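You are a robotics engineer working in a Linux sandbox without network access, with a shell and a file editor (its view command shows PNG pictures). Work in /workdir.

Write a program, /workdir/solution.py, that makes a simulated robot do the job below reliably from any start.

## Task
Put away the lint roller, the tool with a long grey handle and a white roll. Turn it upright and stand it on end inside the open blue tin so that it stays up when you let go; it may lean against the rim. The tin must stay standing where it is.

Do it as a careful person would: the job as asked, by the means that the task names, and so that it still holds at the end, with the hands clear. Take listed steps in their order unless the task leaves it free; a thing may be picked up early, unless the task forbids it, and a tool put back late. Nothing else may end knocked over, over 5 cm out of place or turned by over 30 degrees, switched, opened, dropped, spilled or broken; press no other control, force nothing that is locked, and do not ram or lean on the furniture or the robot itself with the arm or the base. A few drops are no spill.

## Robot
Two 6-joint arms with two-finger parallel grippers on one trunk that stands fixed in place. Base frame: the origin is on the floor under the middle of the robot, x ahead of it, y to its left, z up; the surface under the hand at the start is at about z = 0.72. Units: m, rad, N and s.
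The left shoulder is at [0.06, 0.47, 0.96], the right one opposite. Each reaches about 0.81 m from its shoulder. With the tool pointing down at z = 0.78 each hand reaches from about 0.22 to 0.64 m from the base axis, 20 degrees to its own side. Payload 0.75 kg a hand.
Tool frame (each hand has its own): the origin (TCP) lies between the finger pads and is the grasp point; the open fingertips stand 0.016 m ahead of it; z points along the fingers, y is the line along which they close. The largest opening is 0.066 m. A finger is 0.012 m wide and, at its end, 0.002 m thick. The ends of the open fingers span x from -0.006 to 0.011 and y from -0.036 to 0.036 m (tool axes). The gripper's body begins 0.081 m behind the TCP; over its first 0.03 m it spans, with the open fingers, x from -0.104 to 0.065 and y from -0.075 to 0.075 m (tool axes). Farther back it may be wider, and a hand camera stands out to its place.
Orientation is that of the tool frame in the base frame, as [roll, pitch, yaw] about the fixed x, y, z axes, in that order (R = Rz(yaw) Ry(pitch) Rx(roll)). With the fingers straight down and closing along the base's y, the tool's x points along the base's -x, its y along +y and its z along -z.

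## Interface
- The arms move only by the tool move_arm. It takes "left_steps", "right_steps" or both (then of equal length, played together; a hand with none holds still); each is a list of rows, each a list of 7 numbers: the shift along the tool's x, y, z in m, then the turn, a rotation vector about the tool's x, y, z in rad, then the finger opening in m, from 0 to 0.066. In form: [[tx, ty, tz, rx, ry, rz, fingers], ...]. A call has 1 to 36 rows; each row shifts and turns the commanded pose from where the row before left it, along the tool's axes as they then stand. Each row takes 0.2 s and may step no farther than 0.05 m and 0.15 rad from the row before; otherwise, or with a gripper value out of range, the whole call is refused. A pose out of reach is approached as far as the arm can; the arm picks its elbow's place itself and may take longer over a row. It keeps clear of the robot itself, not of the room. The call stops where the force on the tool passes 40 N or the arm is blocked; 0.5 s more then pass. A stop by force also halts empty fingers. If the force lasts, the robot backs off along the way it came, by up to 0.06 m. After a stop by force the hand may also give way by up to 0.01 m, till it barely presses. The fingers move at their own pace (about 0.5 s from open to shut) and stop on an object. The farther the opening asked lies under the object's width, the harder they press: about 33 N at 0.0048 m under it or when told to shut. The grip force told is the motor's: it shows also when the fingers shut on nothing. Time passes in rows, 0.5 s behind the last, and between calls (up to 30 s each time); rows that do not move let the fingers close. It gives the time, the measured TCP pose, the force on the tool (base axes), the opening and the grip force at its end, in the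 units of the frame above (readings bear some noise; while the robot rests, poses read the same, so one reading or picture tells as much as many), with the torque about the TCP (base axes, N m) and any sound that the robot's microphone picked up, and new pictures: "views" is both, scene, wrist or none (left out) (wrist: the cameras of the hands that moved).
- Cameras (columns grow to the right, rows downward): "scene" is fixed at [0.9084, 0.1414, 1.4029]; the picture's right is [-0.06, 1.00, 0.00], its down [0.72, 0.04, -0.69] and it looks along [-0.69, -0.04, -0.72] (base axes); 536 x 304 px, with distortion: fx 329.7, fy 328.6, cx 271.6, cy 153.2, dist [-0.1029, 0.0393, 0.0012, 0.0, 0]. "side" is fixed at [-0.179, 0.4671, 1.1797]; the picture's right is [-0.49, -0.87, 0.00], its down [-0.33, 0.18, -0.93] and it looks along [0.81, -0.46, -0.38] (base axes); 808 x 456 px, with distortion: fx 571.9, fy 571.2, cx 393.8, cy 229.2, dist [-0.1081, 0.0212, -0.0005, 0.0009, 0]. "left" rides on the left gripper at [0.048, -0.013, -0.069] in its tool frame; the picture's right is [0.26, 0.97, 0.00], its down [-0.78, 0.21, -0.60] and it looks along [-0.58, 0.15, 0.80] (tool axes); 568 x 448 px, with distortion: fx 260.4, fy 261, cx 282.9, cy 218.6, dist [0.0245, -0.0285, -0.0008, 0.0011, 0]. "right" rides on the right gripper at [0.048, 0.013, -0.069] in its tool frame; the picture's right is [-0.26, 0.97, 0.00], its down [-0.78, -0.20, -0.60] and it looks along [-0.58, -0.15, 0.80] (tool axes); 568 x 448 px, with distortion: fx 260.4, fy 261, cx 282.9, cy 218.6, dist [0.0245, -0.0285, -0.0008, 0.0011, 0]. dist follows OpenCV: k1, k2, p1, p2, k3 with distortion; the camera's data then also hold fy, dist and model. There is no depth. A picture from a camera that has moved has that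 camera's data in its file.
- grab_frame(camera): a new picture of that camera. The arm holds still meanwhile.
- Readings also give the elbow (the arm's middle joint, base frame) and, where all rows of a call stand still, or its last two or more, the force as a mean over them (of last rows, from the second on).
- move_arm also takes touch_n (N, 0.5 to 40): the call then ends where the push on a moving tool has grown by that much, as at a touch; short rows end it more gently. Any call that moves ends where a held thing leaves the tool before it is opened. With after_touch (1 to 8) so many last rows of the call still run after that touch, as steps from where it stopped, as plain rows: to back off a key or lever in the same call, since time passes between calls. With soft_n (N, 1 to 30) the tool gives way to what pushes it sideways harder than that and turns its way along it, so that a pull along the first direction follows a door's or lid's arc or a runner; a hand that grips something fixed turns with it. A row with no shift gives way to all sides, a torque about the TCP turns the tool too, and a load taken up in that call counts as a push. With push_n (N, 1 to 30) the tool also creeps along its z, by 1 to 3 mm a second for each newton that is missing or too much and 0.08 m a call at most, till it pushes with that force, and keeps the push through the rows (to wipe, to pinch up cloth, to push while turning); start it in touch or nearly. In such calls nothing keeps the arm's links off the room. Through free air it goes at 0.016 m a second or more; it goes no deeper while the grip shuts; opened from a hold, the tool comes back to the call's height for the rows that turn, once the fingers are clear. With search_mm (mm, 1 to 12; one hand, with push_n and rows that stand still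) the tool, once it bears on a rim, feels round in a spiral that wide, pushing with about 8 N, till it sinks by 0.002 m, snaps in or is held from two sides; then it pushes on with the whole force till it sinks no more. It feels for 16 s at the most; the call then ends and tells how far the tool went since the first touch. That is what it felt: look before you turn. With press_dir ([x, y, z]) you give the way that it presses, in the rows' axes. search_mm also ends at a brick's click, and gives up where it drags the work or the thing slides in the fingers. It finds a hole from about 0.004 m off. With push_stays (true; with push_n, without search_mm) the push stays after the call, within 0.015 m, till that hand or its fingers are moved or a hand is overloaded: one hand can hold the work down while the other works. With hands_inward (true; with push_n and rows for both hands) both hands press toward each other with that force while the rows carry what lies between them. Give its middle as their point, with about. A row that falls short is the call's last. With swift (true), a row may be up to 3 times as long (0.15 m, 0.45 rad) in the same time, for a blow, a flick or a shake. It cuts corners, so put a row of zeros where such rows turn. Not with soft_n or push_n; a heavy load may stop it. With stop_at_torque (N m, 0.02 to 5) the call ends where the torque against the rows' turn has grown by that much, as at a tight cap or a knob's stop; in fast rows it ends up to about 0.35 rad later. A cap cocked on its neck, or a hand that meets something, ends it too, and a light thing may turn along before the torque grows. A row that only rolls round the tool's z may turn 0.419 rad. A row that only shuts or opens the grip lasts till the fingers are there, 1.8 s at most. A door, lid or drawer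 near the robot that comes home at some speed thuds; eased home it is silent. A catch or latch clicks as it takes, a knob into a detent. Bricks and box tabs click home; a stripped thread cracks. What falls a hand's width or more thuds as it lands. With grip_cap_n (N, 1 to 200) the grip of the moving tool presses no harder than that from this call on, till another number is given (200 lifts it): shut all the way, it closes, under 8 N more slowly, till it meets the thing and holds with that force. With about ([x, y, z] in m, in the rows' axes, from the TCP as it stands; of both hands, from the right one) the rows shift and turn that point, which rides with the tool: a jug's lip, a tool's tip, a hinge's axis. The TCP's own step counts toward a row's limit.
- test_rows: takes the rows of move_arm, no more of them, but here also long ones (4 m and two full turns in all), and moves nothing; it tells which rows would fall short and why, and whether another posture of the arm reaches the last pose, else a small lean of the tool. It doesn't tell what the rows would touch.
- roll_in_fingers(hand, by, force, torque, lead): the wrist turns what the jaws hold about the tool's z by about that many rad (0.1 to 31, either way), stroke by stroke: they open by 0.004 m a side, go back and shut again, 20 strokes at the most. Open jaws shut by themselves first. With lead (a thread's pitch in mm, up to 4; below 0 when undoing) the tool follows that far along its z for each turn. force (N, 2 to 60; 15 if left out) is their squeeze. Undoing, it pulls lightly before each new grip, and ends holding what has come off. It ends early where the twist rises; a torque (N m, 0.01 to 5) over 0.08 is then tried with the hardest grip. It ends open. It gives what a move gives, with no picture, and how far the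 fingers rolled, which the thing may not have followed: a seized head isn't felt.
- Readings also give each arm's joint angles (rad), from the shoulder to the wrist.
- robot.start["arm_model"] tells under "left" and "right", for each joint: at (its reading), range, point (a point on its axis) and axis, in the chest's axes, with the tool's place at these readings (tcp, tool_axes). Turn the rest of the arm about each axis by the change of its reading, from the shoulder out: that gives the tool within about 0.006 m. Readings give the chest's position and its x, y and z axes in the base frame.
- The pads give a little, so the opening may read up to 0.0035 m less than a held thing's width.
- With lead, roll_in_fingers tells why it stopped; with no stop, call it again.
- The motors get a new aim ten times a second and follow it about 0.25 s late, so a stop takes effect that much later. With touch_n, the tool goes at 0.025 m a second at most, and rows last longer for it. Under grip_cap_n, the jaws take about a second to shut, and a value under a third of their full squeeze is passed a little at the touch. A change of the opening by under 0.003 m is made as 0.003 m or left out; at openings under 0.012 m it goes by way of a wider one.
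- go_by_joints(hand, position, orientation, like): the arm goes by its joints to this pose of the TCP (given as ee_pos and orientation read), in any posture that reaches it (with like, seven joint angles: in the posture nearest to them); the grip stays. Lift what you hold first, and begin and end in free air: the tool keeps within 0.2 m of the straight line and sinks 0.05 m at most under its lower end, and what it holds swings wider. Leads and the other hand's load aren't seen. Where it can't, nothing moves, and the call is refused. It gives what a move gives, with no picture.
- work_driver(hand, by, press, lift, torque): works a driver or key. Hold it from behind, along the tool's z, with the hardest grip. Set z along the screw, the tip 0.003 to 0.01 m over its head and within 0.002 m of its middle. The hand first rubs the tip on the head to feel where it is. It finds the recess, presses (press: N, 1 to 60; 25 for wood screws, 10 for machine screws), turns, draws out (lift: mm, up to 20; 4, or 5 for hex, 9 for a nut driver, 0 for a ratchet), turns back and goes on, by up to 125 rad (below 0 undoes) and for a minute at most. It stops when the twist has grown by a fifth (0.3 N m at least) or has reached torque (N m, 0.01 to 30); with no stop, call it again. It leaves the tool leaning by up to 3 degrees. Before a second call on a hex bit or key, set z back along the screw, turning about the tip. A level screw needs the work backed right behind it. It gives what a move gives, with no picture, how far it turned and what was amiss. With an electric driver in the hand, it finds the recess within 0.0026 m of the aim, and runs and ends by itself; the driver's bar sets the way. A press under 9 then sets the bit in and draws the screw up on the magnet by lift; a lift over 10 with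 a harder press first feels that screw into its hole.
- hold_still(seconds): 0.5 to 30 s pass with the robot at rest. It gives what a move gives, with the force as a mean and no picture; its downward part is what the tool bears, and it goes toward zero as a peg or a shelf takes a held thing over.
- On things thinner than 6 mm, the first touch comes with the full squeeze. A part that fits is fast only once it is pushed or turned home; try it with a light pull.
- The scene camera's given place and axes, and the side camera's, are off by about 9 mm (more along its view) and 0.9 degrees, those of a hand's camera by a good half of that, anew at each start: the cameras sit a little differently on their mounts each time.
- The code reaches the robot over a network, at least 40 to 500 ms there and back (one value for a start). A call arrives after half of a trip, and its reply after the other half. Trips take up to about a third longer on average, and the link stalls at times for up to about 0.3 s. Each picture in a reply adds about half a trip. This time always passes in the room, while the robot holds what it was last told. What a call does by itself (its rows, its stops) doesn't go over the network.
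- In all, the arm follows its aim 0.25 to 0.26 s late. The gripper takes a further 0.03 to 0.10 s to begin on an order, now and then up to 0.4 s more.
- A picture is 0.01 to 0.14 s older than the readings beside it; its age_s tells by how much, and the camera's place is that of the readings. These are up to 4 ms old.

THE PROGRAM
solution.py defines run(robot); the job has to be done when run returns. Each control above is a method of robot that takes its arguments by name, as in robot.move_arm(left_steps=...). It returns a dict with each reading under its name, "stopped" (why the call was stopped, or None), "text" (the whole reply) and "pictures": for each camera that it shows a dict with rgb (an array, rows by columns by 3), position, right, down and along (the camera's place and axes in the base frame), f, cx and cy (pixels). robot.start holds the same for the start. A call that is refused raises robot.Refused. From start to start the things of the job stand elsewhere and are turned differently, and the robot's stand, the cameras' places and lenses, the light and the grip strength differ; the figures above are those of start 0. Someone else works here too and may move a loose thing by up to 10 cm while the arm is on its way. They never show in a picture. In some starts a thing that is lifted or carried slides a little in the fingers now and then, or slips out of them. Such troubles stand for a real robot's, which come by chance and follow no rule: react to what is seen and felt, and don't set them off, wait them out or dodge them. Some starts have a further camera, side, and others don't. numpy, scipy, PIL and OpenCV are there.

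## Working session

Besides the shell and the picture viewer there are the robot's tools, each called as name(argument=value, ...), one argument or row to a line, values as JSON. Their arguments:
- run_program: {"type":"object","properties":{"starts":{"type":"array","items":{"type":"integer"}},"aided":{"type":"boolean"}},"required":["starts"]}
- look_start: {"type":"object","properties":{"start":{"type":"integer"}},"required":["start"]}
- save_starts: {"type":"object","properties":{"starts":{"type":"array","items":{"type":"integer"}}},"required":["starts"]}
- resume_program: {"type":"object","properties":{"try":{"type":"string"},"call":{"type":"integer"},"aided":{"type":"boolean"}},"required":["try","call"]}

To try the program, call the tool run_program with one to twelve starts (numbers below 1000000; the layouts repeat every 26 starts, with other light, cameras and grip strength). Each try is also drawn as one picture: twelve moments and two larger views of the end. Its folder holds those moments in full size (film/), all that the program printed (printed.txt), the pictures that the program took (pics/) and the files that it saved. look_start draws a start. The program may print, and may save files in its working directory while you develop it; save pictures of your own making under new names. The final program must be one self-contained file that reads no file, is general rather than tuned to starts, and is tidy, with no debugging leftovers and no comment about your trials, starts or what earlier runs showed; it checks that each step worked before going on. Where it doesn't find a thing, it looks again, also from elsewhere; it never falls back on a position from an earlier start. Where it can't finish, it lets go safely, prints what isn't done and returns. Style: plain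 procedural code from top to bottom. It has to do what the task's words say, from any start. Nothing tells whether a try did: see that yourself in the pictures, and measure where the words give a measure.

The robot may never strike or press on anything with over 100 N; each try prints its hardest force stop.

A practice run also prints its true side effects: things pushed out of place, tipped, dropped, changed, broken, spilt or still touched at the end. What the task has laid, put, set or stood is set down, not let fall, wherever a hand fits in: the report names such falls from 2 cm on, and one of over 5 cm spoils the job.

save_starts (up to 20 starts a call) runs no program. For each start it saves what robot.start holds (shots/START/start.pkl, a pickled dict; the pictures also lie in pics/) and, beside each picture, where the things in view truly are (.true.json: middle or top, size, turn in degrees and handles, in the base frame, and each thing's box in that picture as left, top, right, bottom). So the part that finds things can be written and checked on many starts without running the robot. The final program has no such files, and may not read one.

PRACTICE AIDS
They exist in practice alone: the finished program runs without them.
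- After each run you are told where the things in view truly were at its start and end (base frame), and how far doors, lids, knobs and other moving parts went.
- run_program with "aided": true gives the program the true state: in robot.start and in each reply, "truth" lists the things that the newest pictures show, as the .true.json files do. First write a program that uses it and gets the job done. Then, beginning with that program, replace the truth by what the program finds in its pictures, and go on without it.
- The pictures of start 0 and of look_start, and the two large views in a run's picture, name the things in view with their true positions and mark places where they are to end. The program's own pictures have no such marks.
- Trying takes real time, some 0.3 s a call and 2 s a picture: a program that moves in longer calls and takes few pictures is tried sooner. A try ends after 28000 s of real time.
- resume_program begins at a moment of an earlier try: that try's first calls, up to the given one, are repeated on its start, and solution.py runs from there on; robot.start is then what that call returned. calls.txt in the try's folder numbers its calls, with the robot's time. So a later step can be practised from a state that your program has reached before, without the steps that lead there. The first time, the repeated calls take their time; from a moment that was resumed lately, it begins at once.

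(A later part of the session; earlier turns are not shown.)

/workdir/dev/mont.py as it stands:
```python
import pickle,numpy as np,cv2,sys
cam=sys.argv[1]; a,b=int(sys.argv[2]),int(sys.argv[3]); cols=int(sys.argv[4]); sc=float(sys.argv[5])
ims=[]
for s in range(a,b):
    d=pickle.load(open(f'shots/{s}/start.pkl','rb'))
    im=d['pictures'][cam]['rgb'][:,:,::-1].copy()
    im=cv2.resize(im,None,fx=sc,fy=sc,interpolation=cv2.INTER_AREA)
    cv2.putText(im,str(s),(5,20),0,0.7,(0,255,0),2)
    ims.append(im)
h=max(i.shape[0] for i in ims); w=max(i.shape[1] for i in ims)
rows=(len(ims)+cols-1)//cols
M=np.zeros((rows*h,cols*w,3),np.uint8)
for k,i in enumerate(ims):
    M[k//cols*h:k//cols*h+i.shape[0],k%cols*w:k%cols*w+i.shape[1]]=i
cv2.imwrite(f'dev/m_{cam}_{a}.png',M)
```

View /workdir/dev/m_scene_0.png

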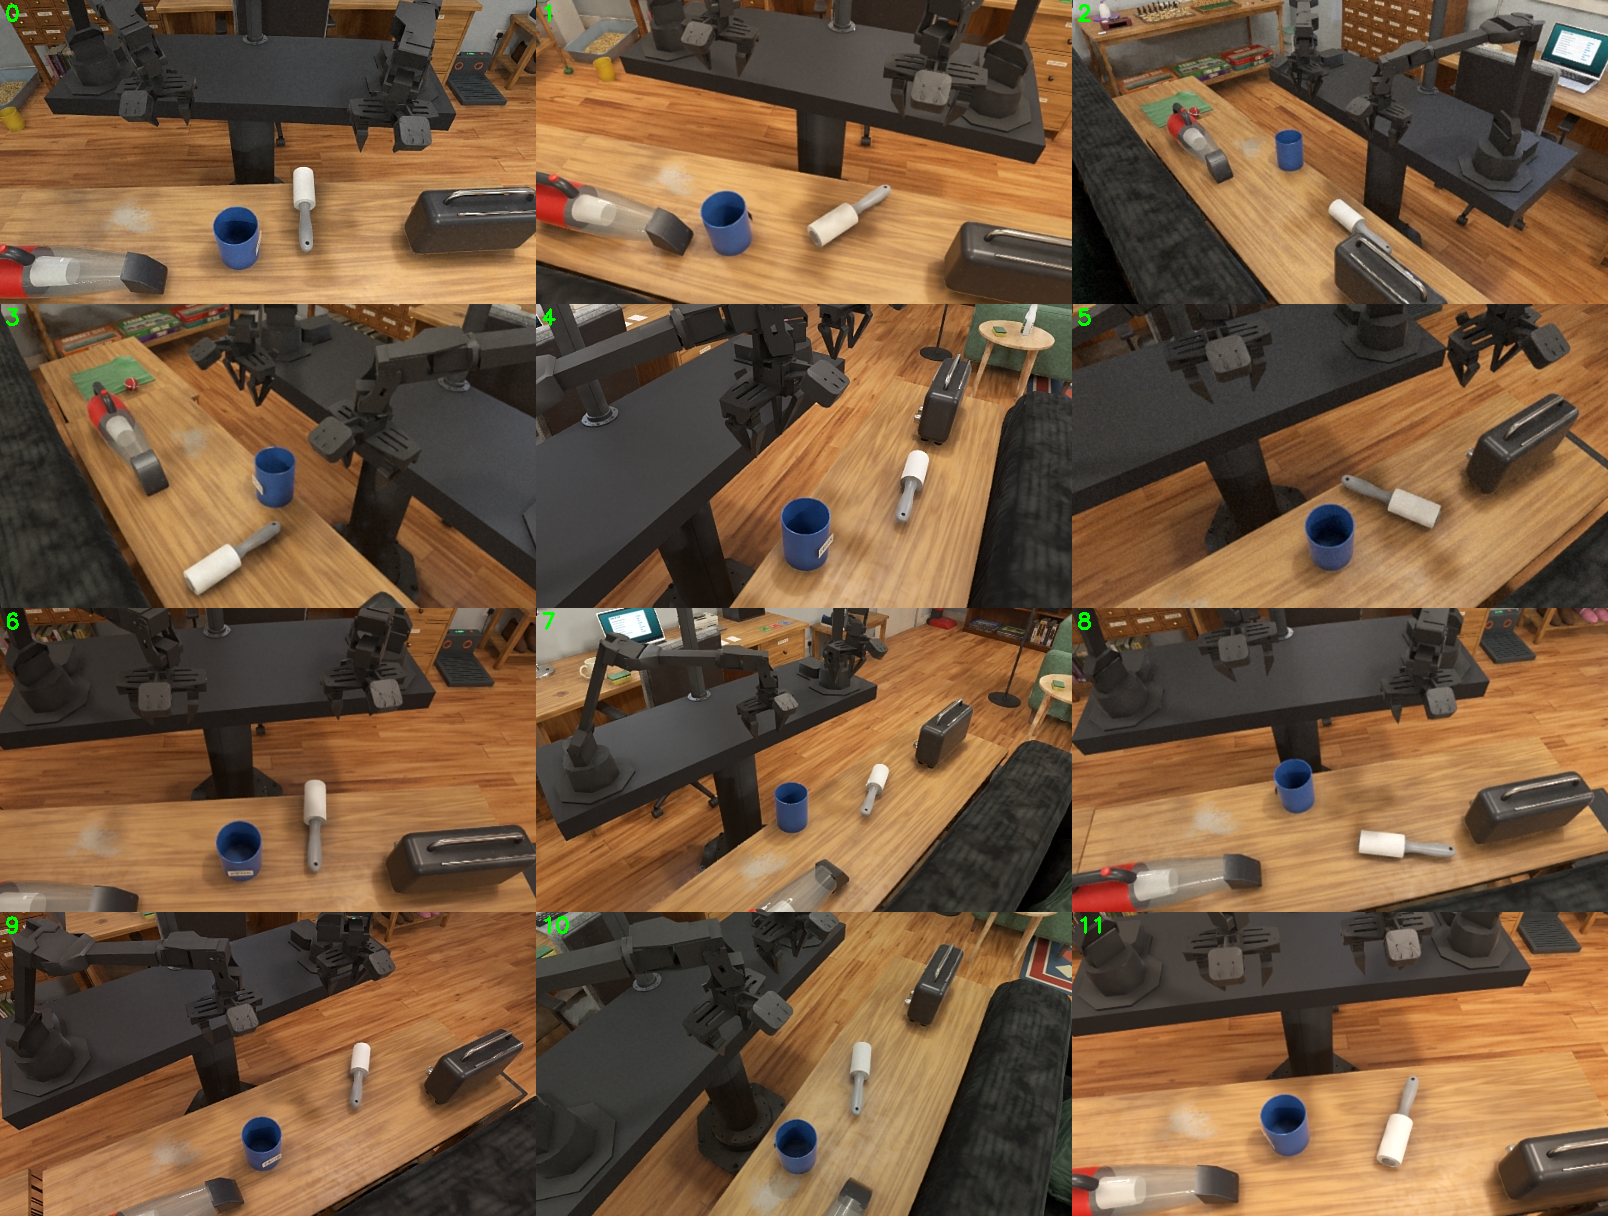

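View /workdir/dev/m_scene_12.png

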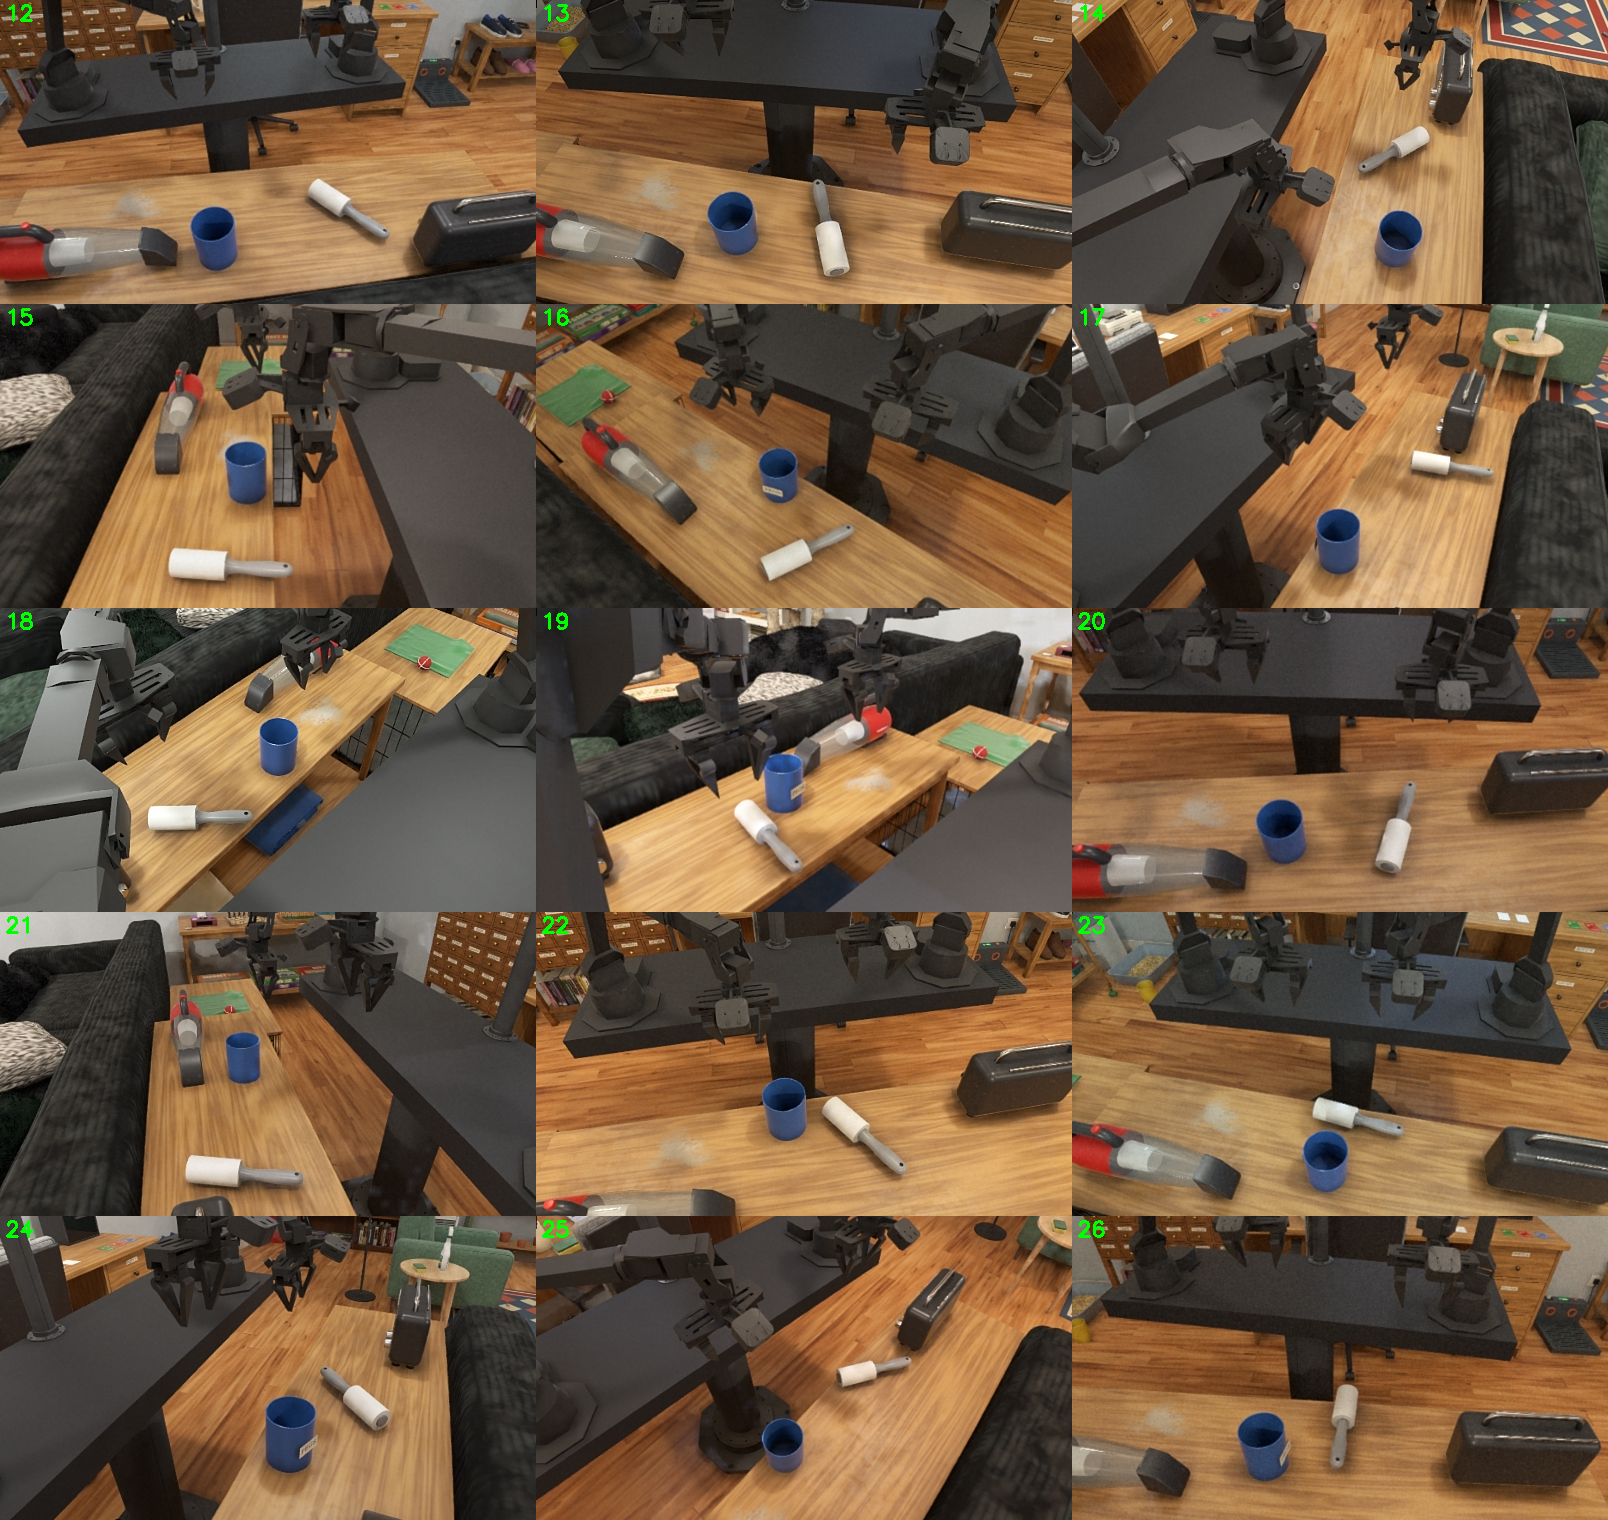

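```bash
cd /workdir; python3 dev/mont.py side 1 17 4 0.5; python3 dev/mont.py left 1 13 4 0.7; python3 - <<'E'
import pickle,numpy as np
for s in range(0,40,1):
    d=pickle.load(open(f'shots/{s}/start.pkl','rb'))
    p=d['pictures']
    print(s,[(c,p[c]['rgb'].shape[:2],p[c]['f'],p[c]['model']) for c in p], np.round(p['side']['position'],2))
E
```

```text
0 [('scene', (304, 536), 329.7, 'radial'), ('right', (448, 568), 260.4, 'radial'), ('left', (448, 568), 260.4, 'radial'), ('side', (456, 808), 571.9, 'radial')] [-0.18  0.47  1.18]
1 [('scene', (304, 536), 376.5, 'radial'), ('right', (448, 568), 260.4, 'radial'), ('left', (448, 568), 260.4, 'radial'), ('side', (456, 808), 531.2, 'radial')] [ 0.89 -0.46  1.04]
2 [('scene', (304, 536), 376.5, 'radial'), ('right', (448, 568), 260.4, 'radial'), ('left', (448, 568), 260.4, 'radial'), ('side', (456, 808), 571.9, 'radial')] [ 0.15 -0.58  1.07]
3 [('scene', (304, 536), 376.5, 'radial'), ('right', (448, 568), 260.4, 'radial'), ('left', (448, 568), 260.4, 'radial'), ('side', (456, 808), 571.9, 'radial')] [ 0.6  -0.66  1.06]
4 [('scene', (304, 536), 371.4, 'radial'), ('right', (448, 568), 260.4, 'radial'), ('left', (448, 568), 260.4, 'radial'), ('side', (456, 808), 571.9, 'radial')] [0.58 0.29 1.96]
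5 [('scene', (304, 536), 375.6, 'radial'), ('right', (448, 568), 260.4, 'radial'), ('left', (448, 568), 260.4, 'radial'), ('side', (456, 808), 571.9, 'radial')] [1.03 0.48 1.07]
6 [('scene', (304, 536), 337.5, 'radial'), ('right', (448, 568), 260.4, 'radial'), ('left', (448, 568), 260.4, 'radial'), ('side', (456, 808), 571.9, 'radial')] [ 1.25 -0.48  1.15]
7 [('scene', (304, 536), 376.5, 'radial'), ('right', (448, 568), 260.4, 'radial'), ('left', (448, 568), 260.4, 'radial'), ('side', (456, 808), 571.9, 'radial')] [ 1.1  -0.    1.06]
8 [('scene', (304, 536), 339.0, 'radial'), ('right', (448, 568), 260.4, 'radial'), ('left', (448, 568), 260.4, 'radial'), ('side', (456, 808), 571.9, 'radial')] [ 0.43 -0.62  1.06]
9 [('scene', (304, 536), 310.5, 'radial'), ('right', (448, 568), 260.4, 'radial'), ('left', (448, 568), 260.4, 'radial'), ('side', (456, 808), 571.9, 'radial')] [1.01 0.51 1.15]
10 [('scene', (304, 536), 318.5, 'radial'), ('right', (448, 568), 260.4, 'radial'), ('left', (448, 568), 260.4, 'radial'), ('side', (456, 808), 571.9, 'radial')] [1.   0.31 1.08]
11 [('scene', (304, 536), 376.5, 'radial'), ('right', (448, 568), 260.4, 'radial'), ('left', (448, 568), 260.4, 'radial'), ('side', (456, 808), 571.9, 'radial')] [0.93 0.52 1.13]
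12 [('scene', (304, 536), 341.6, 'radial'), ('right', (448, 568), 260.4, 'radial'), ('left', (448, 568), 260.4, 'radial'), ('side', (456, 808), 571.9, 'radial')] [0.87 1.07 1.32]
13 [('scene', (304, 536), 376.5, 'radial'), ('right', (448, 568), 260.4, 'radial'), ('left', (448, 568), 260.4, 'radial'), ('side', (456, 808), 571.9, 'radial')] [0.81 0.67 1.11]
14 [('scene', (304, 536), 336.6, 'radial'), ('right', (448, 568), 260.4, 'radial'), ('left', (448, 568), 260.4, 'radial'), ('side', (456, 808), 549.9, 'radial')] [ 1.03 -0.22  1.02]
15 [('scene', (304, 536), 374.0, 'radial'), ('right', (448, 568), 260.4, 'radial'), ('left', (448, 568), 260.4, 'radial'), ('side', (456, 808), 571.9, 'radial')] [ 0.51 -0.69  1.04]
16 [('scene', (304, 536), 334.7, 'radial'), ('right', (448, 568), 260.4, 'radial'), ('left', (448, 568), 260.4, 'radial'), ('side', (456, 808), 571.9, 'radial')] [ 1.05 -0.26  1.06]
17 [('scene', (304, 536), 366.9, 'radial'), ('right', (448, 568), 260.4, 'radial'), ('left', (448, 568), 260.4, 'radial'), ('side', (456, 808), 571.9, 'radial')] [1.5  0.37 1.31]
18 [('scene', (304, 536), 376.0, 'radial'), ('right', (448, 568), 260.4, 'radial'), ('left', (448, 568), 260.4, 'radial'), ('side', (456, 808), 526.4, 'radial')] [ 0.78 -0.4   1.14]
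19 [('scene', (304, 536), 376.5, 'radial'), ('right', (448, 568), 260.4, 'radial'), ('left', (448, 568), 260.4, 'radial'), ('side', (456, 808), 546.1, 'radial')] [ 0.92 -0.41  1.02]
20 [('scene', (304, 536), 376.5, 'radial'), ('right', (448, 568), 260.4, 'radial'), ('left', (448, 568), 260.4, 'radial'), ('side', (456, 808), 571.9, 'radial')] [ 1.44 -0.08  1.16]
21 [('scene', (304, 536), 355.4, 'radial'), ('right', (448, 568), 260.4, 'radial'), ('left', (448, 568), 260.4, 'radial'), ('side', (456, 808), 571.9, 'radial')] [1.37 0.52 1.27]
22 [('scene', (304, 536), 340.8, 'radial'), ('right', (448, 568), 260.4, 'radial'), ('left', (448, 568), 260.4, 'radial'), ('side', (456, 808), 571.9, 'radial')] [0.76 0.6  1.1 ]
23 [('scene', (304, 536), 328.1, 'radial'), ('right', (448, 568), 260.4, 'radial'), ('left', (448, 568), 260.4, 'radial'), ('side', (456, 808), 571.9, 'radial')] [0.83 0.56 1.05]
24 [('scene', (304, 536), 370.8, 'radial'), ('right', (448, 568), 260.4, 'radial'), ('left', (448, 568), 260.4, 'radial'), ('side', (456, 808), 514.5, 'radial')] [0.63 0.17 1.56]
25 [('scene', (304, 536), 322.8, 'radial'), ('right', (448, 568), 260.4, 'radial'), ('left', (448, 568), 260.4, 'radial'), ('side', (456, 808), 571.9, 'radial')] [ 1.28 -0.34  1.31]
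26 [('scene', (304, 536), 355.6, 'radial'), ('right', (448, 568), 260.4, 'radial'), ('left', (448, 568), 260.4, 'radial'), ('side', (456, 808), 571.9, 'radial')] [ 0.37 -0.55  1.17]
27 [('scene', (304, 536), 324.9, 'radial'), ('right', (448, 568), 260.4, 'radial'), ('left', (448, 568), 260.4, 'radial'), ('side', (456, 808), 571.9, 'radial')] [1.14 0.24 1.05]
28 [('scene', (304, 536), 331.4, 'radial'), ('right', (448, 568), 260.4, 'radial'), ('left', (448, 568), 260.4, 'radial'), ('side', (456, 808), 571.9, 'radial')] [ 0.13 -0.58  1.06]
29 [('scene', (304, 536), 318.0, 'radial'), ('right', (448, 568), 260.4, 'radial'), ('left', (448, 568), 260.4, 'radial'), ('side', (456, 808), 571.9, 'radial')] [0.05 0.58 1.17]
30 [('scene', (304, 536), 341.9, 'radial'), ('right', (448, 568), 260.4, 'radial'), ('left', (448, 568), 260.4, 'radial'), ('side', (456, 808), 571.9, 'radial')] [-0.01 -0.48  1.09]
31 [('scene', (304, 536), 370.7, 'radial'), ('right', (448, 568), 260.4, 'radial'), ('left', (448, 568), 260.4, 'radial'), ('side', (456, 808), 571.9, 'radial')] [ 0.33 -0.49  1.11]
32 [('scene', (304, 536), 376.5, 'radial'), ('right', (448, 568), 260.4, 'radial'), ('left', (448, 568), 260.4, 'radial'), ('side', (456, 808), 529.5, 'radial')] [ 0.85 -0.41  1.09]
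33 [('scene', (304, 536), 376.5, 'radial'), ('right', (448, 568), 260.4, 'radial'), ('left', (448, 568), 260.4, 'radial'), ('side', (456, 808), 571.9, 'radial')] [ 0.19 -0.59  1.08]
34 [('scene', (304, 536), 318.9, 'radial'), ('right', (448, 568), 260.4, 'radial'), ('left', (448, 568), 260.4, 'radial'), ('side', (456, 808), 571.9, 'radial')] [ 0.72 -0.51  1.18]
35 [('scene', (304, 536), 302.0, 'radial'), ('right', (448, 568), 260.4, 'radial'), ('left', (448, 568), 260.4, 'radial'), ('side', (456, 808), 571.9, 'radial')] [0.69 1.13 1.26]
36 [('scene', (304, 536), 344.4, 'radial'), ('right', (448, 568), 260.4, 'radial'), ('left', (448, 568), 260.4, 'radial'), ('side', (456, 808), 571.9, 'radial')] [0.81 0.51 1.17]
37 [('scene', (304, 536), 376.5, 'radial'), ('right', (448, 568), 260.4, 'radial'), ('left', (448, 568), 260.4, 'radial'), ('side', (456, 808), 571.9, 'radial')] [1.09 0.21 1.14]
38 [('scene', (304, 536), 376.5, 'radial'), ('right', (448, 568), 260.4, 'radial'), ('left', (448, 568), 260.4, 'radial'), ('side', (456, 808), 540.4, 'radial')] [ 0.78 -0.59  1.03]
39 [('scene', (304, 536), 376.5, 'radial'), ('right', (448, 568), 260.4, 'radial'), ('left', (448, 568), 260.4, 'radial'), ('side', (456, 808), 543.7, 'radial')] [ 1.01 -0.29  1.09]
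```

View /workdir/dev/m_side_1.png

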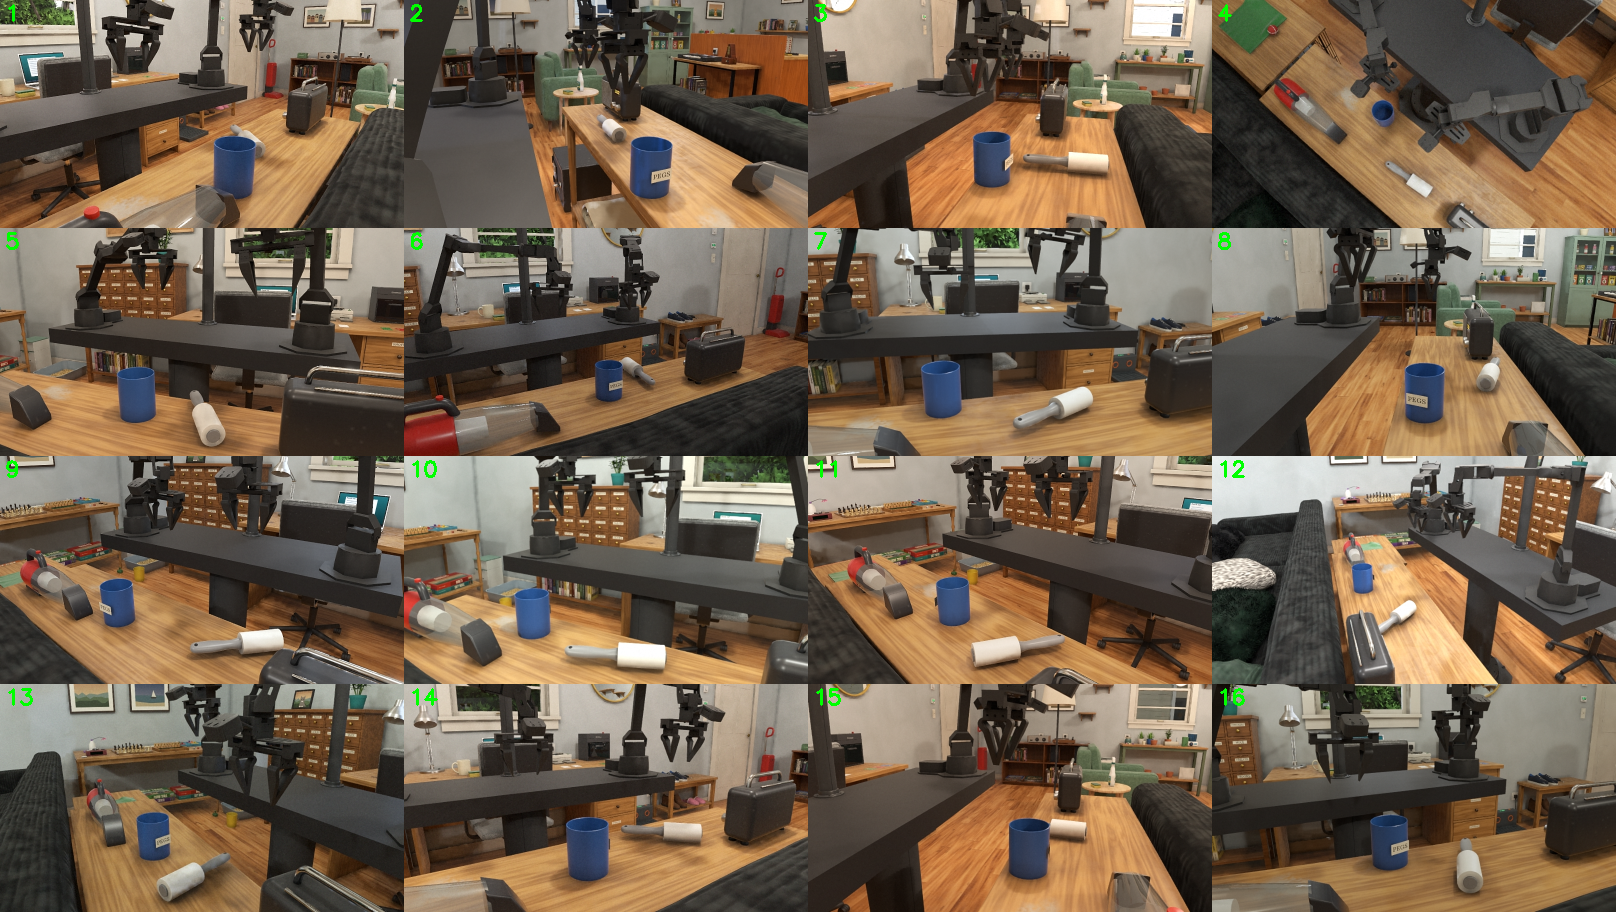

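View /workdir/dev/m_left_1.png

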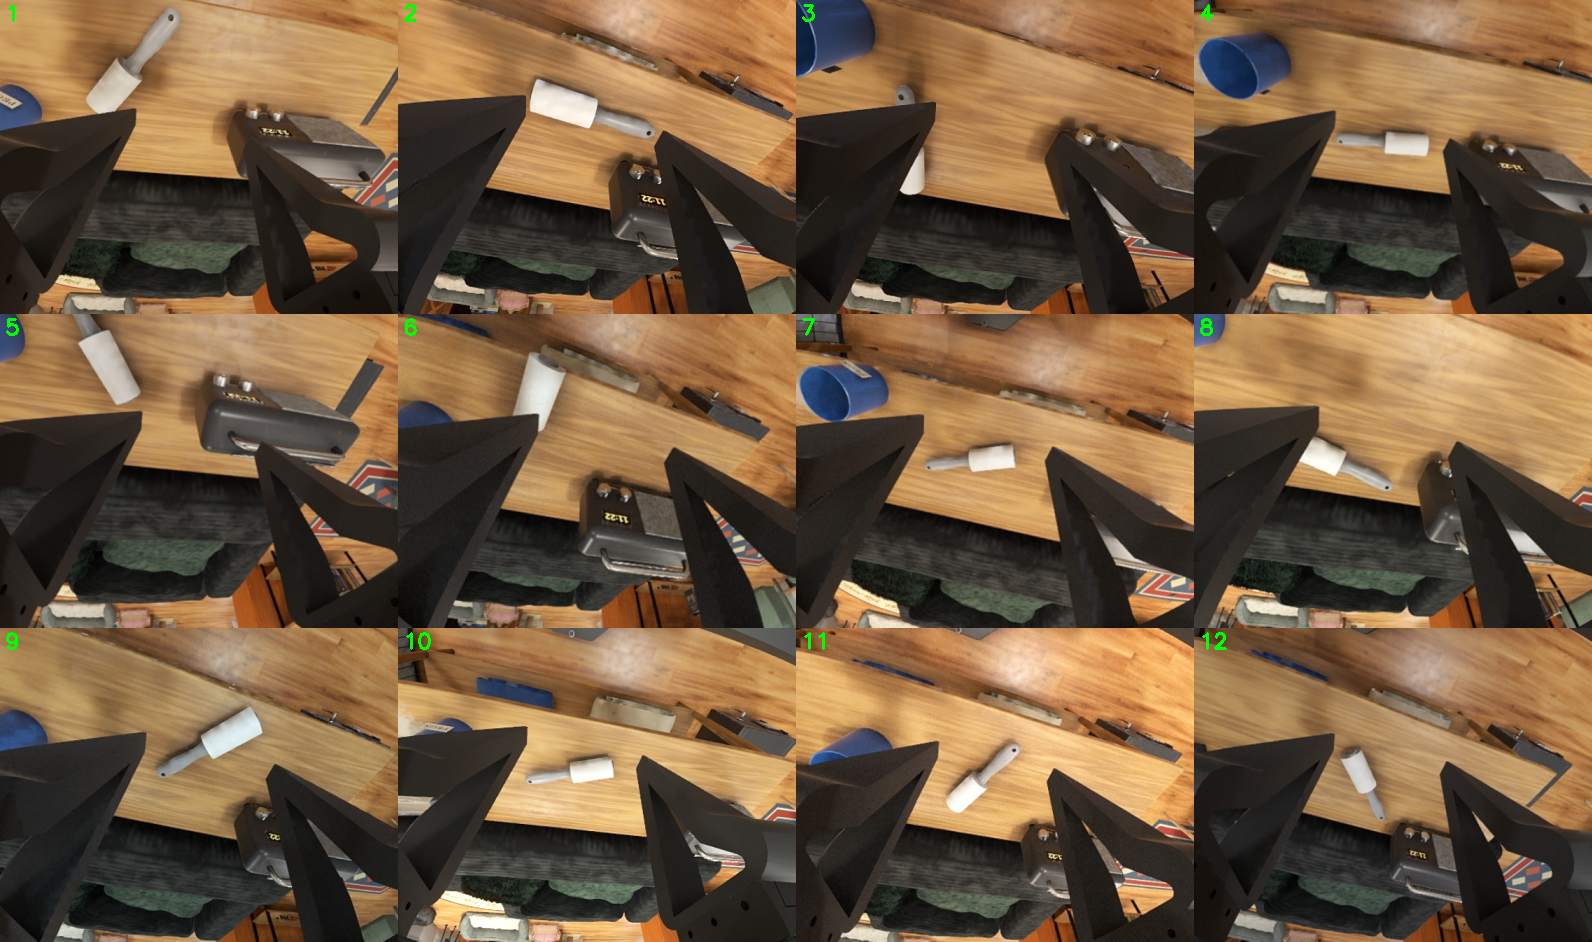

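```bash
cd /workdir; cat > dev/common.py <<'E'
import pickle,json,glob,numpy as np,cv2
def load(s):
    d=pickle.load(open(f'/workdir/shots/{s}/start.pkl','rb'))
    things={}
    for f in glob.glob(f'/workdir/shots/{s}/pics/*.true.json'):
        for t in json.load(open(f))['things']:
            things.setdefault(t['name'],t)
    return d,things
def box(s,cam,name):
    for t in json.load(open(f'/workdir/shots/{s}/pics/000_{cam}.true.json'))['things']:
        if t['name']==name: return t.get('box')
def tile(ims,cols):
    h=max(i.shape[0] for i in ims); w=max(i.shape[1] for i in ims)
    rows=(len(ims)+cols-1)//cols
    M=np.zeros((rows*h,cols*w,3),np.uint8)
    for k,i in enumerate(ims):
        M[k//cols*h:k//cols*h+i.shape[0],k%cols*w:k%cols*w+i.shape[1]]=i
    return M
E
python3 - <<'E'
import sys; sys.path.insert(0,'dev')
from common import *
ims=[]
for s,cam,n in [(10,'side','lint roller'),(9,'side','lint roller'),(2,'left','lint roller'),(1,'left','lint roller'),(5,'side','lint roller'),(0,'side','lint roller'),(4,'left','pegs tin'),(15,'side','pegs tin'),(8,'side','pegs tin')]:
    d,t=load(s); b=box(s,cam,n); im=d['pictures'][cam]['rgb'][:,:,::-1]
    c=im[max(0,b[1]-8):b[3]+8,max(0,b[0]-8):b[2]+8]
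    k=min(520/c.shape[1],330/c.shape[0])
    ims.append(cv2.resize(c,None,fx=k,fy=k,interpolation=cv2.INTER_CUBIC))
cv2.imwrite('dev/z.png',tile(ims,3))
E
```

```text
(no output)
```

View /workdir/dev/z.png

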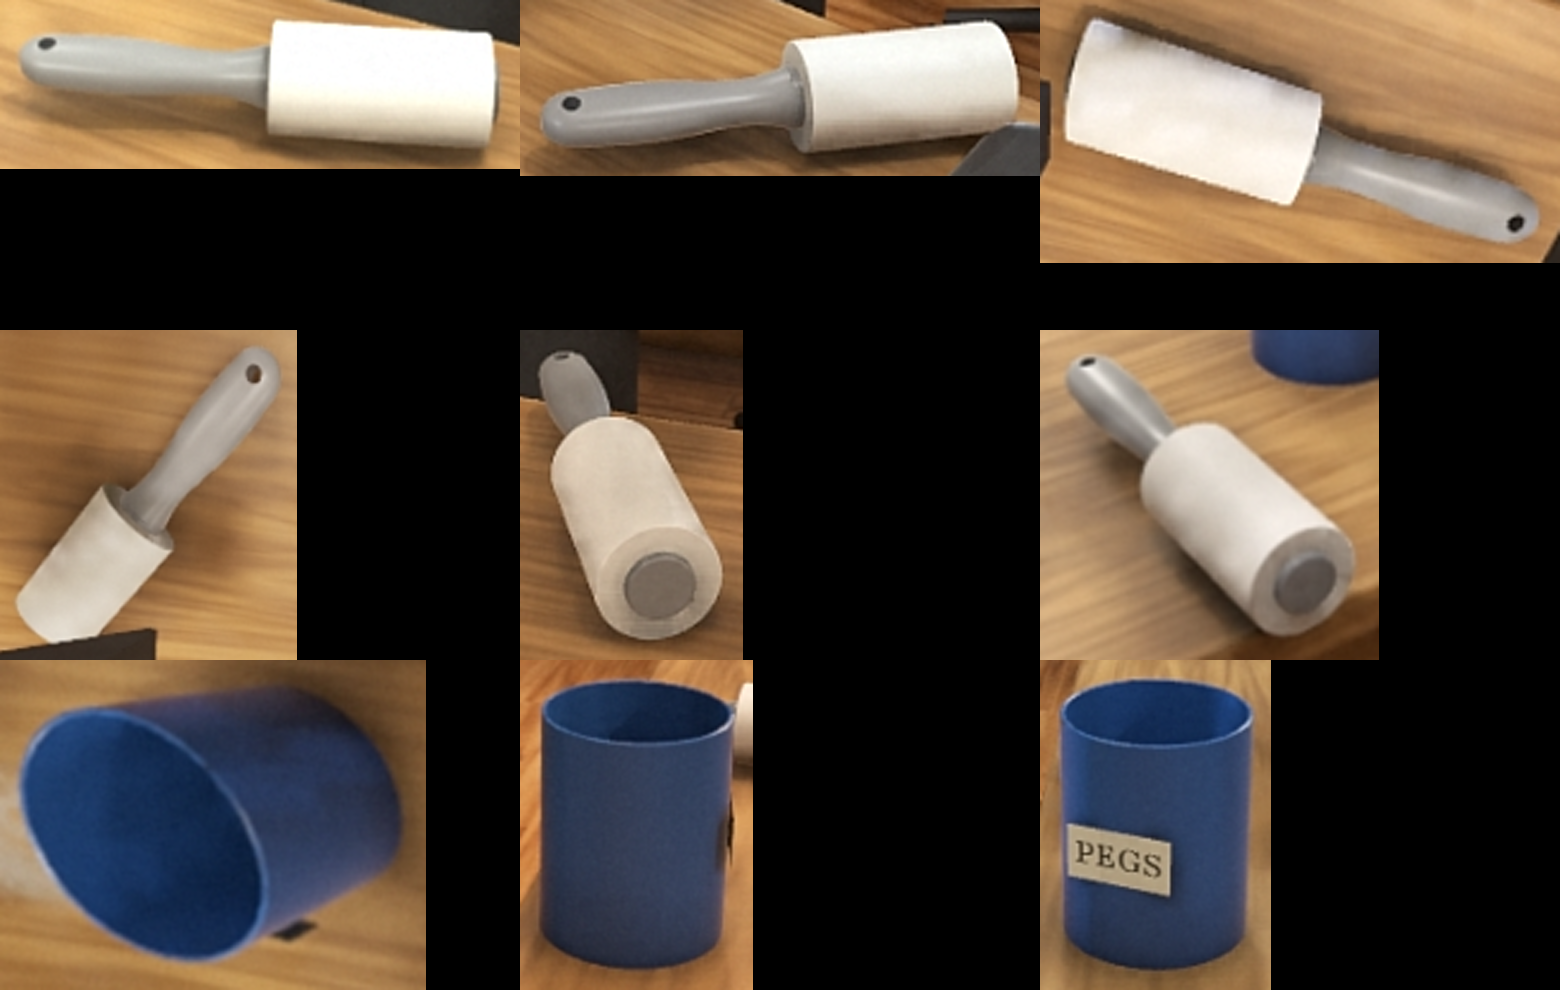

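```bash
cd /workdir; cat > dev/kin.py <<'E'
import numpy as np
from scipy.spatial.transform import Rotation as Rot
def rv(v): return Rot.from_rotvec(v).as_matrix()
def fk(m,q,chest=np.array([0,0,0.96])):
    R=np.eye(3); t=np.zeros(3); pts=[]
    for i in range(7):
        a=np.array(m['axis'][i]); p=np.array(m['point'][i])
        pts.append(R@p+t+chest)
        if not a.any(): continue
        Ri=rv(a/np.linalg.norm(a)*(q[i]-m['at'][i]))
        t=R@(p-Ri@p)+t; R=R@Ri
    return R@np.array(m['tcp'])+t+chest, R@np.array(m['tool_axes']).T, pts
E
python3 - <<'E'
import sys; sys.path.insert(0,'dev')
from common import *
from kin import *
np.set_printoptions(precision=4,suppress=True,linewidth=200)
for s in (0,1):
  d,t=load(s)
  for h in ('left','right'):
    m=d['arm_model'][h]
    print(h,Rot.from_euler('xyz',d[h+'_orientation']).as_matrix().T.ravel(),np.ravel(m['tool_axes']))
    for q in ([0,0,0,np.pi/2,0,np.pi/2,0],[0,0,0,0,0,0,0]):
        p,R,pts=fk(m,q); print(q,p,R.T.ravel(),pts[3],pts[5])
for s in range(26):
    d,t=load(s); r=t['lint roller']; c=np.array(t['pegs tin']['centre']); hnd=np.array(r['handles'][0])
    L=np.array([.06,.47]); Rr=np.array([.06,-.47])
    az=np.degrees(np.arctan2(*(hnd[:2]-L)[::-1]))
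    print(s,'tinL %.3f tinR %.3f  handleL %.3f handleR %.3f  roll dir rel radial %4.0f  handle-tin %.3f'%(np.linalg.norm(c[:2]-L),np.linalg.norm(c[:2]-Rr),np.linalg.norm(hnd[:2]-L),np.linalg.norm(hnd[:2]-Rr),(r['yaw']-az+180)%360-180,np.linalg.norm(hnd[:2]-c[:2])))
E
```

```text
left [-0.9999  0.0006  0.012   0.0007  1.      0.0056 -0.012   0.0056 -0.9999] [-0.9999  0.0002  0.0127  0.0003  1.      0.0055 -0.0127  0.0055 -0.9999]
[0, 0, 0, 1.5707963267948966, 0, 1.5707963267948966, 0] [0.4196 0.47   1.0603] [-1.     -0.0009 -0.0007 -0.0008  1.     -0.      0.0007 -0.     -1.    ] [0.1195 0.47   1.26  ] [0.4196 0.47   1.26  ]
[0, 0, 0, 0, 0, 0, 0] [0.1195 0.47   1.7598] [ 1.     -0.0006  0.0007  0.0006  1.     -0.     -0.0007  0.      1.    ] [0.1195 0.47   1.26  ] [0.1196 0.47   1.56  ]
right [-0.9999 -0.0016  0.011  -0.0018  0.9999 -0.0146 -0.011  -0.0146 -0.9998] [-0.9999 -0.0018  0.0108 -0.002   0.9999 -0.0146 -0.0107 -0.0146 -0.9998]
[0, 0, 0, 1.5707963267948966, 0, 1.5707963267948966, 0] [ 0.4197 -0.47    1.0602] [-1.      0.0008 -0.0007  0.0007  1.     -0.      0.0008  0.     -1.    ] [ 0.1195 -0.47    1.26  ] [ 0.4196 -0.47    1.26  ]
[0, 0, 0, 0, 0, 0, 0] [ 0.1194 -0.47    1.7599] [ 1.      0.0009  0.0007 -0.0009  1.      0.     -0.0008 -0.      1.    ] [ 0.1195 -0.47    1.26  ] [ 0.1195 -0.47    1.56  ]
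left [-1.      0.0016  0.009   0.0016  1.      0.0056 -0.009   0.0056 -0.9999] [-1.      0.002   0.0087  0.002   1.      0.0051 -0.0087  0.0052 -0.9999]
[0, 0, 0, 1.5707963267948966, 0, 1.5707963267948966, 0] [0.4197 0.47   1.0602] [-1.     -0.0008 -0.0008 -0.0009  1.     -0.0001  0.0008 -0.     -1.    ] [0.1196 0.47   1.26  ] [0.4196 0.47   1.26  ]
[0, 0, 0, 0, 0, 0, 0] [0.1195 0.47   1.7598] [ 1.     -0.0006  0.0008  0.0007  1.      0.0001 -0.0008  0.      1.    ] [0.1196 0.47   1.26  ] [0.1196 0.47   1.56  ]
right [-0.9999 -0.0006  0.012  -0.0007  0.9999 -0.0106 -0.012  -0.0106 -0.9999] [-0.9999  0.0004  0.0116  0.0002  0.9999 -0.0102 -0.0116 -0.0102 -0.9999]
[0, 0, 0, 1.5707963267948966, 0, 1.5707963267948966, 0] [ 0.4197 -0.4701  1.0603] [-1.      0.0009 -0.0008  0.0008  1.     -0.0001  0.0008 -0.0001 -1.    ] [ 0.1196 -0.47    1.26  ] [ 0.4196 -0.47    1.26  ]
[0, 0, 0, 0, 0, 0, 0] [ 0.1195 -0.47    1.7597] [ 1.      0.0008  0.0008 -0.0007  1.      0.     -0.0008 -0.      1.    ] [ 0.1196 -0.47    1.26  ] [ 0.1196 -0.47    1.56  ]
0 tinL 0.659 tinR 0.719  handleL 0.531 handleR 0.798  roll dir rel radial -146  handle-tin 0.154
1 tinL 0.711 tinR 0.680  handleL 0.399 handleR 0.785  roll dir rel radial    1  handle-tin 0.324
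2 tinL 0.648 tinR 0.546  handleL 0.411 handleR 0.945  roll dir rel radial  -78  handle-tin 0.451
3 tinL 0.614 tinR 0.539  handleL 0.610 handleR 0.687  roll dir rel radial   47  handle-tin 0.150
4 tinL 0.584 tinR 0.576  handleL 0.545 handleR 0.818  roll dir rel radial  128  handle-tin 0.242
5 tinL 0.573 tinR 0.698  handleL 0.428 handleR 0.763  roll dir rel radial   71  handle-tin 0.152
6 tinL 0.670 tinR 0.681  handleL 0.570 handleR 0.804  roll dir rel radial -161  handle-tin 0.163
7 tinL 0.675 tinR 0.561  handleL 0.610 handleR 0.784  roll dir rel radial  152  handle-tin 0.230
8 tinL 0.594 tinR 0.570  handleL 0.591 handleR 0.927  roll dir rel radial  -89  handle-tin 0.357
9 tinL 0.725 tinR 0.614  handleL 0.518 handleR 0.841  roll dir rel radial  161  handle-tin 0.312
10 tinL 0.771 tinR 0.495  handleL 0.641 handleR 0.671  roll dir rel radial  155  handle-tin 0.213
11 tinL 0.708 tinR 0.591  handleL 0.483 handleR 0.776  roll dir rel radial    6  handle-tin 0.281
12 tinL 0.783 tinR 0.674  handleL 0.603 handleR 0.931  roll dir rel radial -127  handle-tin 0.353
13 tinL 0.701 tinR 0.644  handleL 0.514 handleR 0.717  roll dir rel radial   56  handle-tin 0.197
14 tinL 0.654 tinR 0.675  handleL 0.447 handleR 0.793  roll dir rel radial   83  handle-tin 0.233
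15 tinL 0.688 tinR 0.527  handleL 0.488 handleR 0.697  roll dir rel radial   37  handle-tin 0.238
16 tinL 0.617 tinR 0.582  handleL 0.538 handleR 0.769  roll dir rel radial    1  handle-tin 0.195
17 tinL 0.612 tinR 0.583  handleL 0.586 handleR 1.025  roll dir rel radial -160  handle-tin 0.446
18 tinL 0.617 tinR 0.546  handleL 0.425 handleR 0.695  roll dir rel radial   95  handle-tin 0.211
19 tinL 0.680 tinR 0.651  handleL 0.483 handleR 0.657  roll dir rel radial   42  handle-tin 0.199
20 tinL 0.670 tinR 0.653  handleL 0.423 handleR 0.807  roll dir rel radial   14  handle-tin 0.283
21 tinL 0.765 tinR 0.525  handleL 0.513 handleR 0.825  roll dir rel radial    7  handle-tin 0.388
22 tinL 0.662 tinR 0.564  handleL 0.624 handleR 0.788  roll dir rel radial -116  handle-tin 0.227
23 tinL 0.674 tinR 0.689  handleL 0.509 handleR 0.695  roll dir rel radial  -55  handle-tin 0.165
24 tinL 0.664 tinR 0.561  handleL 0.517 handleR 0.778  roll dir rel radial   -9  handle-tin 0.250
25 tinL 0.695 tinR 0.543  handleL 0.455 handleR 0.873  roll dir rel radial  -94  handle-tin 0.396
```

```bash
cd /workdir; cat > solution.py <<'E'
import pickle
import numpy as np
from scipy.spatial.transform import Rotation as Rot
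np.set_printoptions(precision=4, suppress=True, linewidth=200)
LOG = []
def rv(v): return Rot.from_rotvec(v).as_matrix()
def unit(v): return np.asarray(v, float) / np.linalg.norm(v)
def pose(r, h): return np.array(r[h + '_ee_pos']), Rot.from_euler('xyz', r[h + '_orientation']).as_matrix()
def Ry(a): return rv([0, a, 0])
def Rz(a): return rv([0, 0, a])
def ik(h, p, R):
    sg = -1 if h == 'left' else 1
    w = p - 0.2 * R[:, 2] - np.array([0.06, -sg * 0.47, 0.96])
    a, b, off = np.hypot(0.3, 0.0595), 0.3, np.arctan2(0.0595, 0.3)
    d = np.linalg.norm(w)
    q1 = np.arctan2(w[1], w[0])
    bend = np.arccos(np.clip((d * d - a * a - b * b) / (2 * a * b), -1, 1))
    q2 = np.arctan2(np.hypot(w[0], w[1]), w[2]) - np.arctan2(b * np.sin(bend), a + b * np.cos(bend)) - off
    q4 = bend + off
    M = (Rz(q1) @ Ry(q2 + q4)).T @ R
    q5, q6, q7 = Rot.from_matrix(M).as_euler('ZYZ')
    if abs(q5) > np.pi / 2:
        q5, q6, q7 = q5 - np.sign(q5) * np.pi, -q6, q7 - np.sign(q7) * np.pi
    return [sg * q1, q2, 0, q4, sg * q5, q6, sg * q7]
def rows_to(p0, R0, p1, R1, g, step=0.025, turn=0.1):
    w = Rot.from_matrix(R0.T @ R1).as_rotvec()
    n = int(max(1, np.ceil(np.linalg.norm(p1 - p0) / step), np.ceil(np.linalg.norm(w) / turn)))
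    return [list((R0 @ rv(w * k / n)).T @ (p1 - p0) / n) + list(w / n) + [g] for k in range(n)]
def thing(r, n):
    for t in r.get('truth', []):
        if t['name'] == n: return t
def run(robot):
    def show(tag, r, h='left', want=None):
        LOG.append((tag, r))
        p, R = pose(r, h)
        s = '' if want is None else ' err %s %s' % (np.round((p - want[0]) * 1000, 1), np.round(np.degrees(Rot.from_matrix(R @ want[1].T).as_rotvec()), 1))
        print(tag, 't', r['clock'], p, r[h + '_orientation'], 'q', r[h + '_joint angles'], 'F', r[h + '_wrist_force'], 'gap', r[h + '_finger_gap'], r[h + '_grip_force'], r['stopped'], s)
        t = thing(r, 'lint roller')
        if t: print('     roller', t['centre'], t['yaw'], t['tilt'], t['handles'], t['foot_top_z'], 'tin', (thing(r, 'pegs tin') or {}).get('centre'))
        return r
    def goj(tag, h, p, R):
        r = robot.go_by_joints(hand=h, position=list(p), orientation=list(Rot.from_matrix(R).as_euler('xyz')), like=ik(h, p, R))
        print('  like', np.array(ik(h, p, R)))
        return show(tag, r, h, (p, R))
    def mv(tag, r, h, p, R, g, **kw):
        return show(tag, robot.move_arm(**{h + '_steps': rows_to(*pose(r, h), p, R, g)}, **kw), h, (p, R))
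    r = show('start', robot.start)
    rol, tin = thing(r, 'lint roller'), np.array(thing(r, 'pegs tin')['centre'])
    for k in range(2):
        r = show('zero', robot.move_arm(left_steps=[[0, 0, 0, 0, 0, 0, 0.066]] * 2))
    print(robot.test_rows(left_steps=[[-0.4, 0, 0, 0, 0, 0, 0.066]]))
    hd = np.array(rol['handles'][0]); u = unit(np.array(rol['centre']) - hd)
    z = np.array([0, 0, -1.0]); Rg = np.column_stack([u, np.cross(z, u), z])
    r = goj('pre', 'left', hd + [0, 0, 0.15], Rg); print(r['text'])
    r = show('look', robot.move_arm(left_steps=[[0, 0, 0, 0, 0, 0, 0.066]], views='both')); print(r.keys(), r['pictures'].keys())
    rol = thing(r, 'lint roller'); hd = np.array(rol['handles'][0])
    r = mv('near', r, 'left', hd + [0, 0, 0.06], Rg, 0.066, views='wrist')
    r = mv('down', r, 'left', hd, Rg, 0.066, views='both')
    r = show('shut', robot.move_arm(left_steps=[[0, 0, 0, 0, 0, 0, 0.0]], views='both'))
    r = mv('lift', r, 'left', hd + [0, 0, 0.2], Rg, 0.0, views='both')
    a = unit([tin[0] - 0.06, tin[1] + 0.47, 0])
    zz = unit(a * np.cos(0.8) + np.array([0, 0, -np.sin(0.8)])); y = np.cross([0, 0, 1], a)
    Rv = np.column_stack([np.cross(y, zz), y, zz])
    cam = np.array([tin[0], tin[1], 0.85]) - 0.28 * a + [0, 0, 0.16]
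    r = goj('helper', 'right', cam - Rv @ [0.048, 0.013, -0.069], Rv)
    a = unit([tin[0] - 0.06, tin[1] - 0.47, 0])
    Ri = np.column_stack([[0, 0, -1], np.cross(a, [0, 0, -1]), a])
    top = np.array([tin[0], tin[1], 0.83 + 0.165 + 0.04])
    r = goj('over', 'left', top, Ri)
    r = show('look', robot.move_arm(left_steps=[[0] * 7], right_steps=[[0] * 6 + [0.066]], views='both'))
    for zb in (0.85, 0.85, 0.80, 0.76, 0.735, 0.722):
        rol = thing(r, 'lint roller'); tin = np.array(thing(r, 'pegs tin')['centre'])
        c, hd = np.array(rol['centre']), np.array(rol['handles'][0]); u = unit(c - hd)
        p, R = pose(r, 'left'); end = c + 0.1085 * u
        D = Rot.align_vectors([[0, 0, -1]], [u])[0].as_matrix()
        p1 = np.array([tin[0], tin[1], zb]) - D @ (end - p)
        rows = rows_to(p, R, p1, D @ R, 0.0, step=0.012)
        r = show('ins%.3f' % zb, robot.move_arm(left_steps=rows, right_steps=[[0] * 6 + [0.066]] * len(rows), views='both'), 'left', (p1, D @ R))
    r = show('open', robot.move_arm(left_steps=[[0] * 6 + [0.066]], views='scene'))
    r = show('back', robot.move_arm(left_steps=[[0, 0, -0.02, 0, 0, 0, 0.066]] * 5, right_steps=[[0] * 6 + [0.066]] * 5, views='both'))
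    pickle.dump(LOG, open('log.pkl', 'wb'))
E
```

```text
(no output)
```

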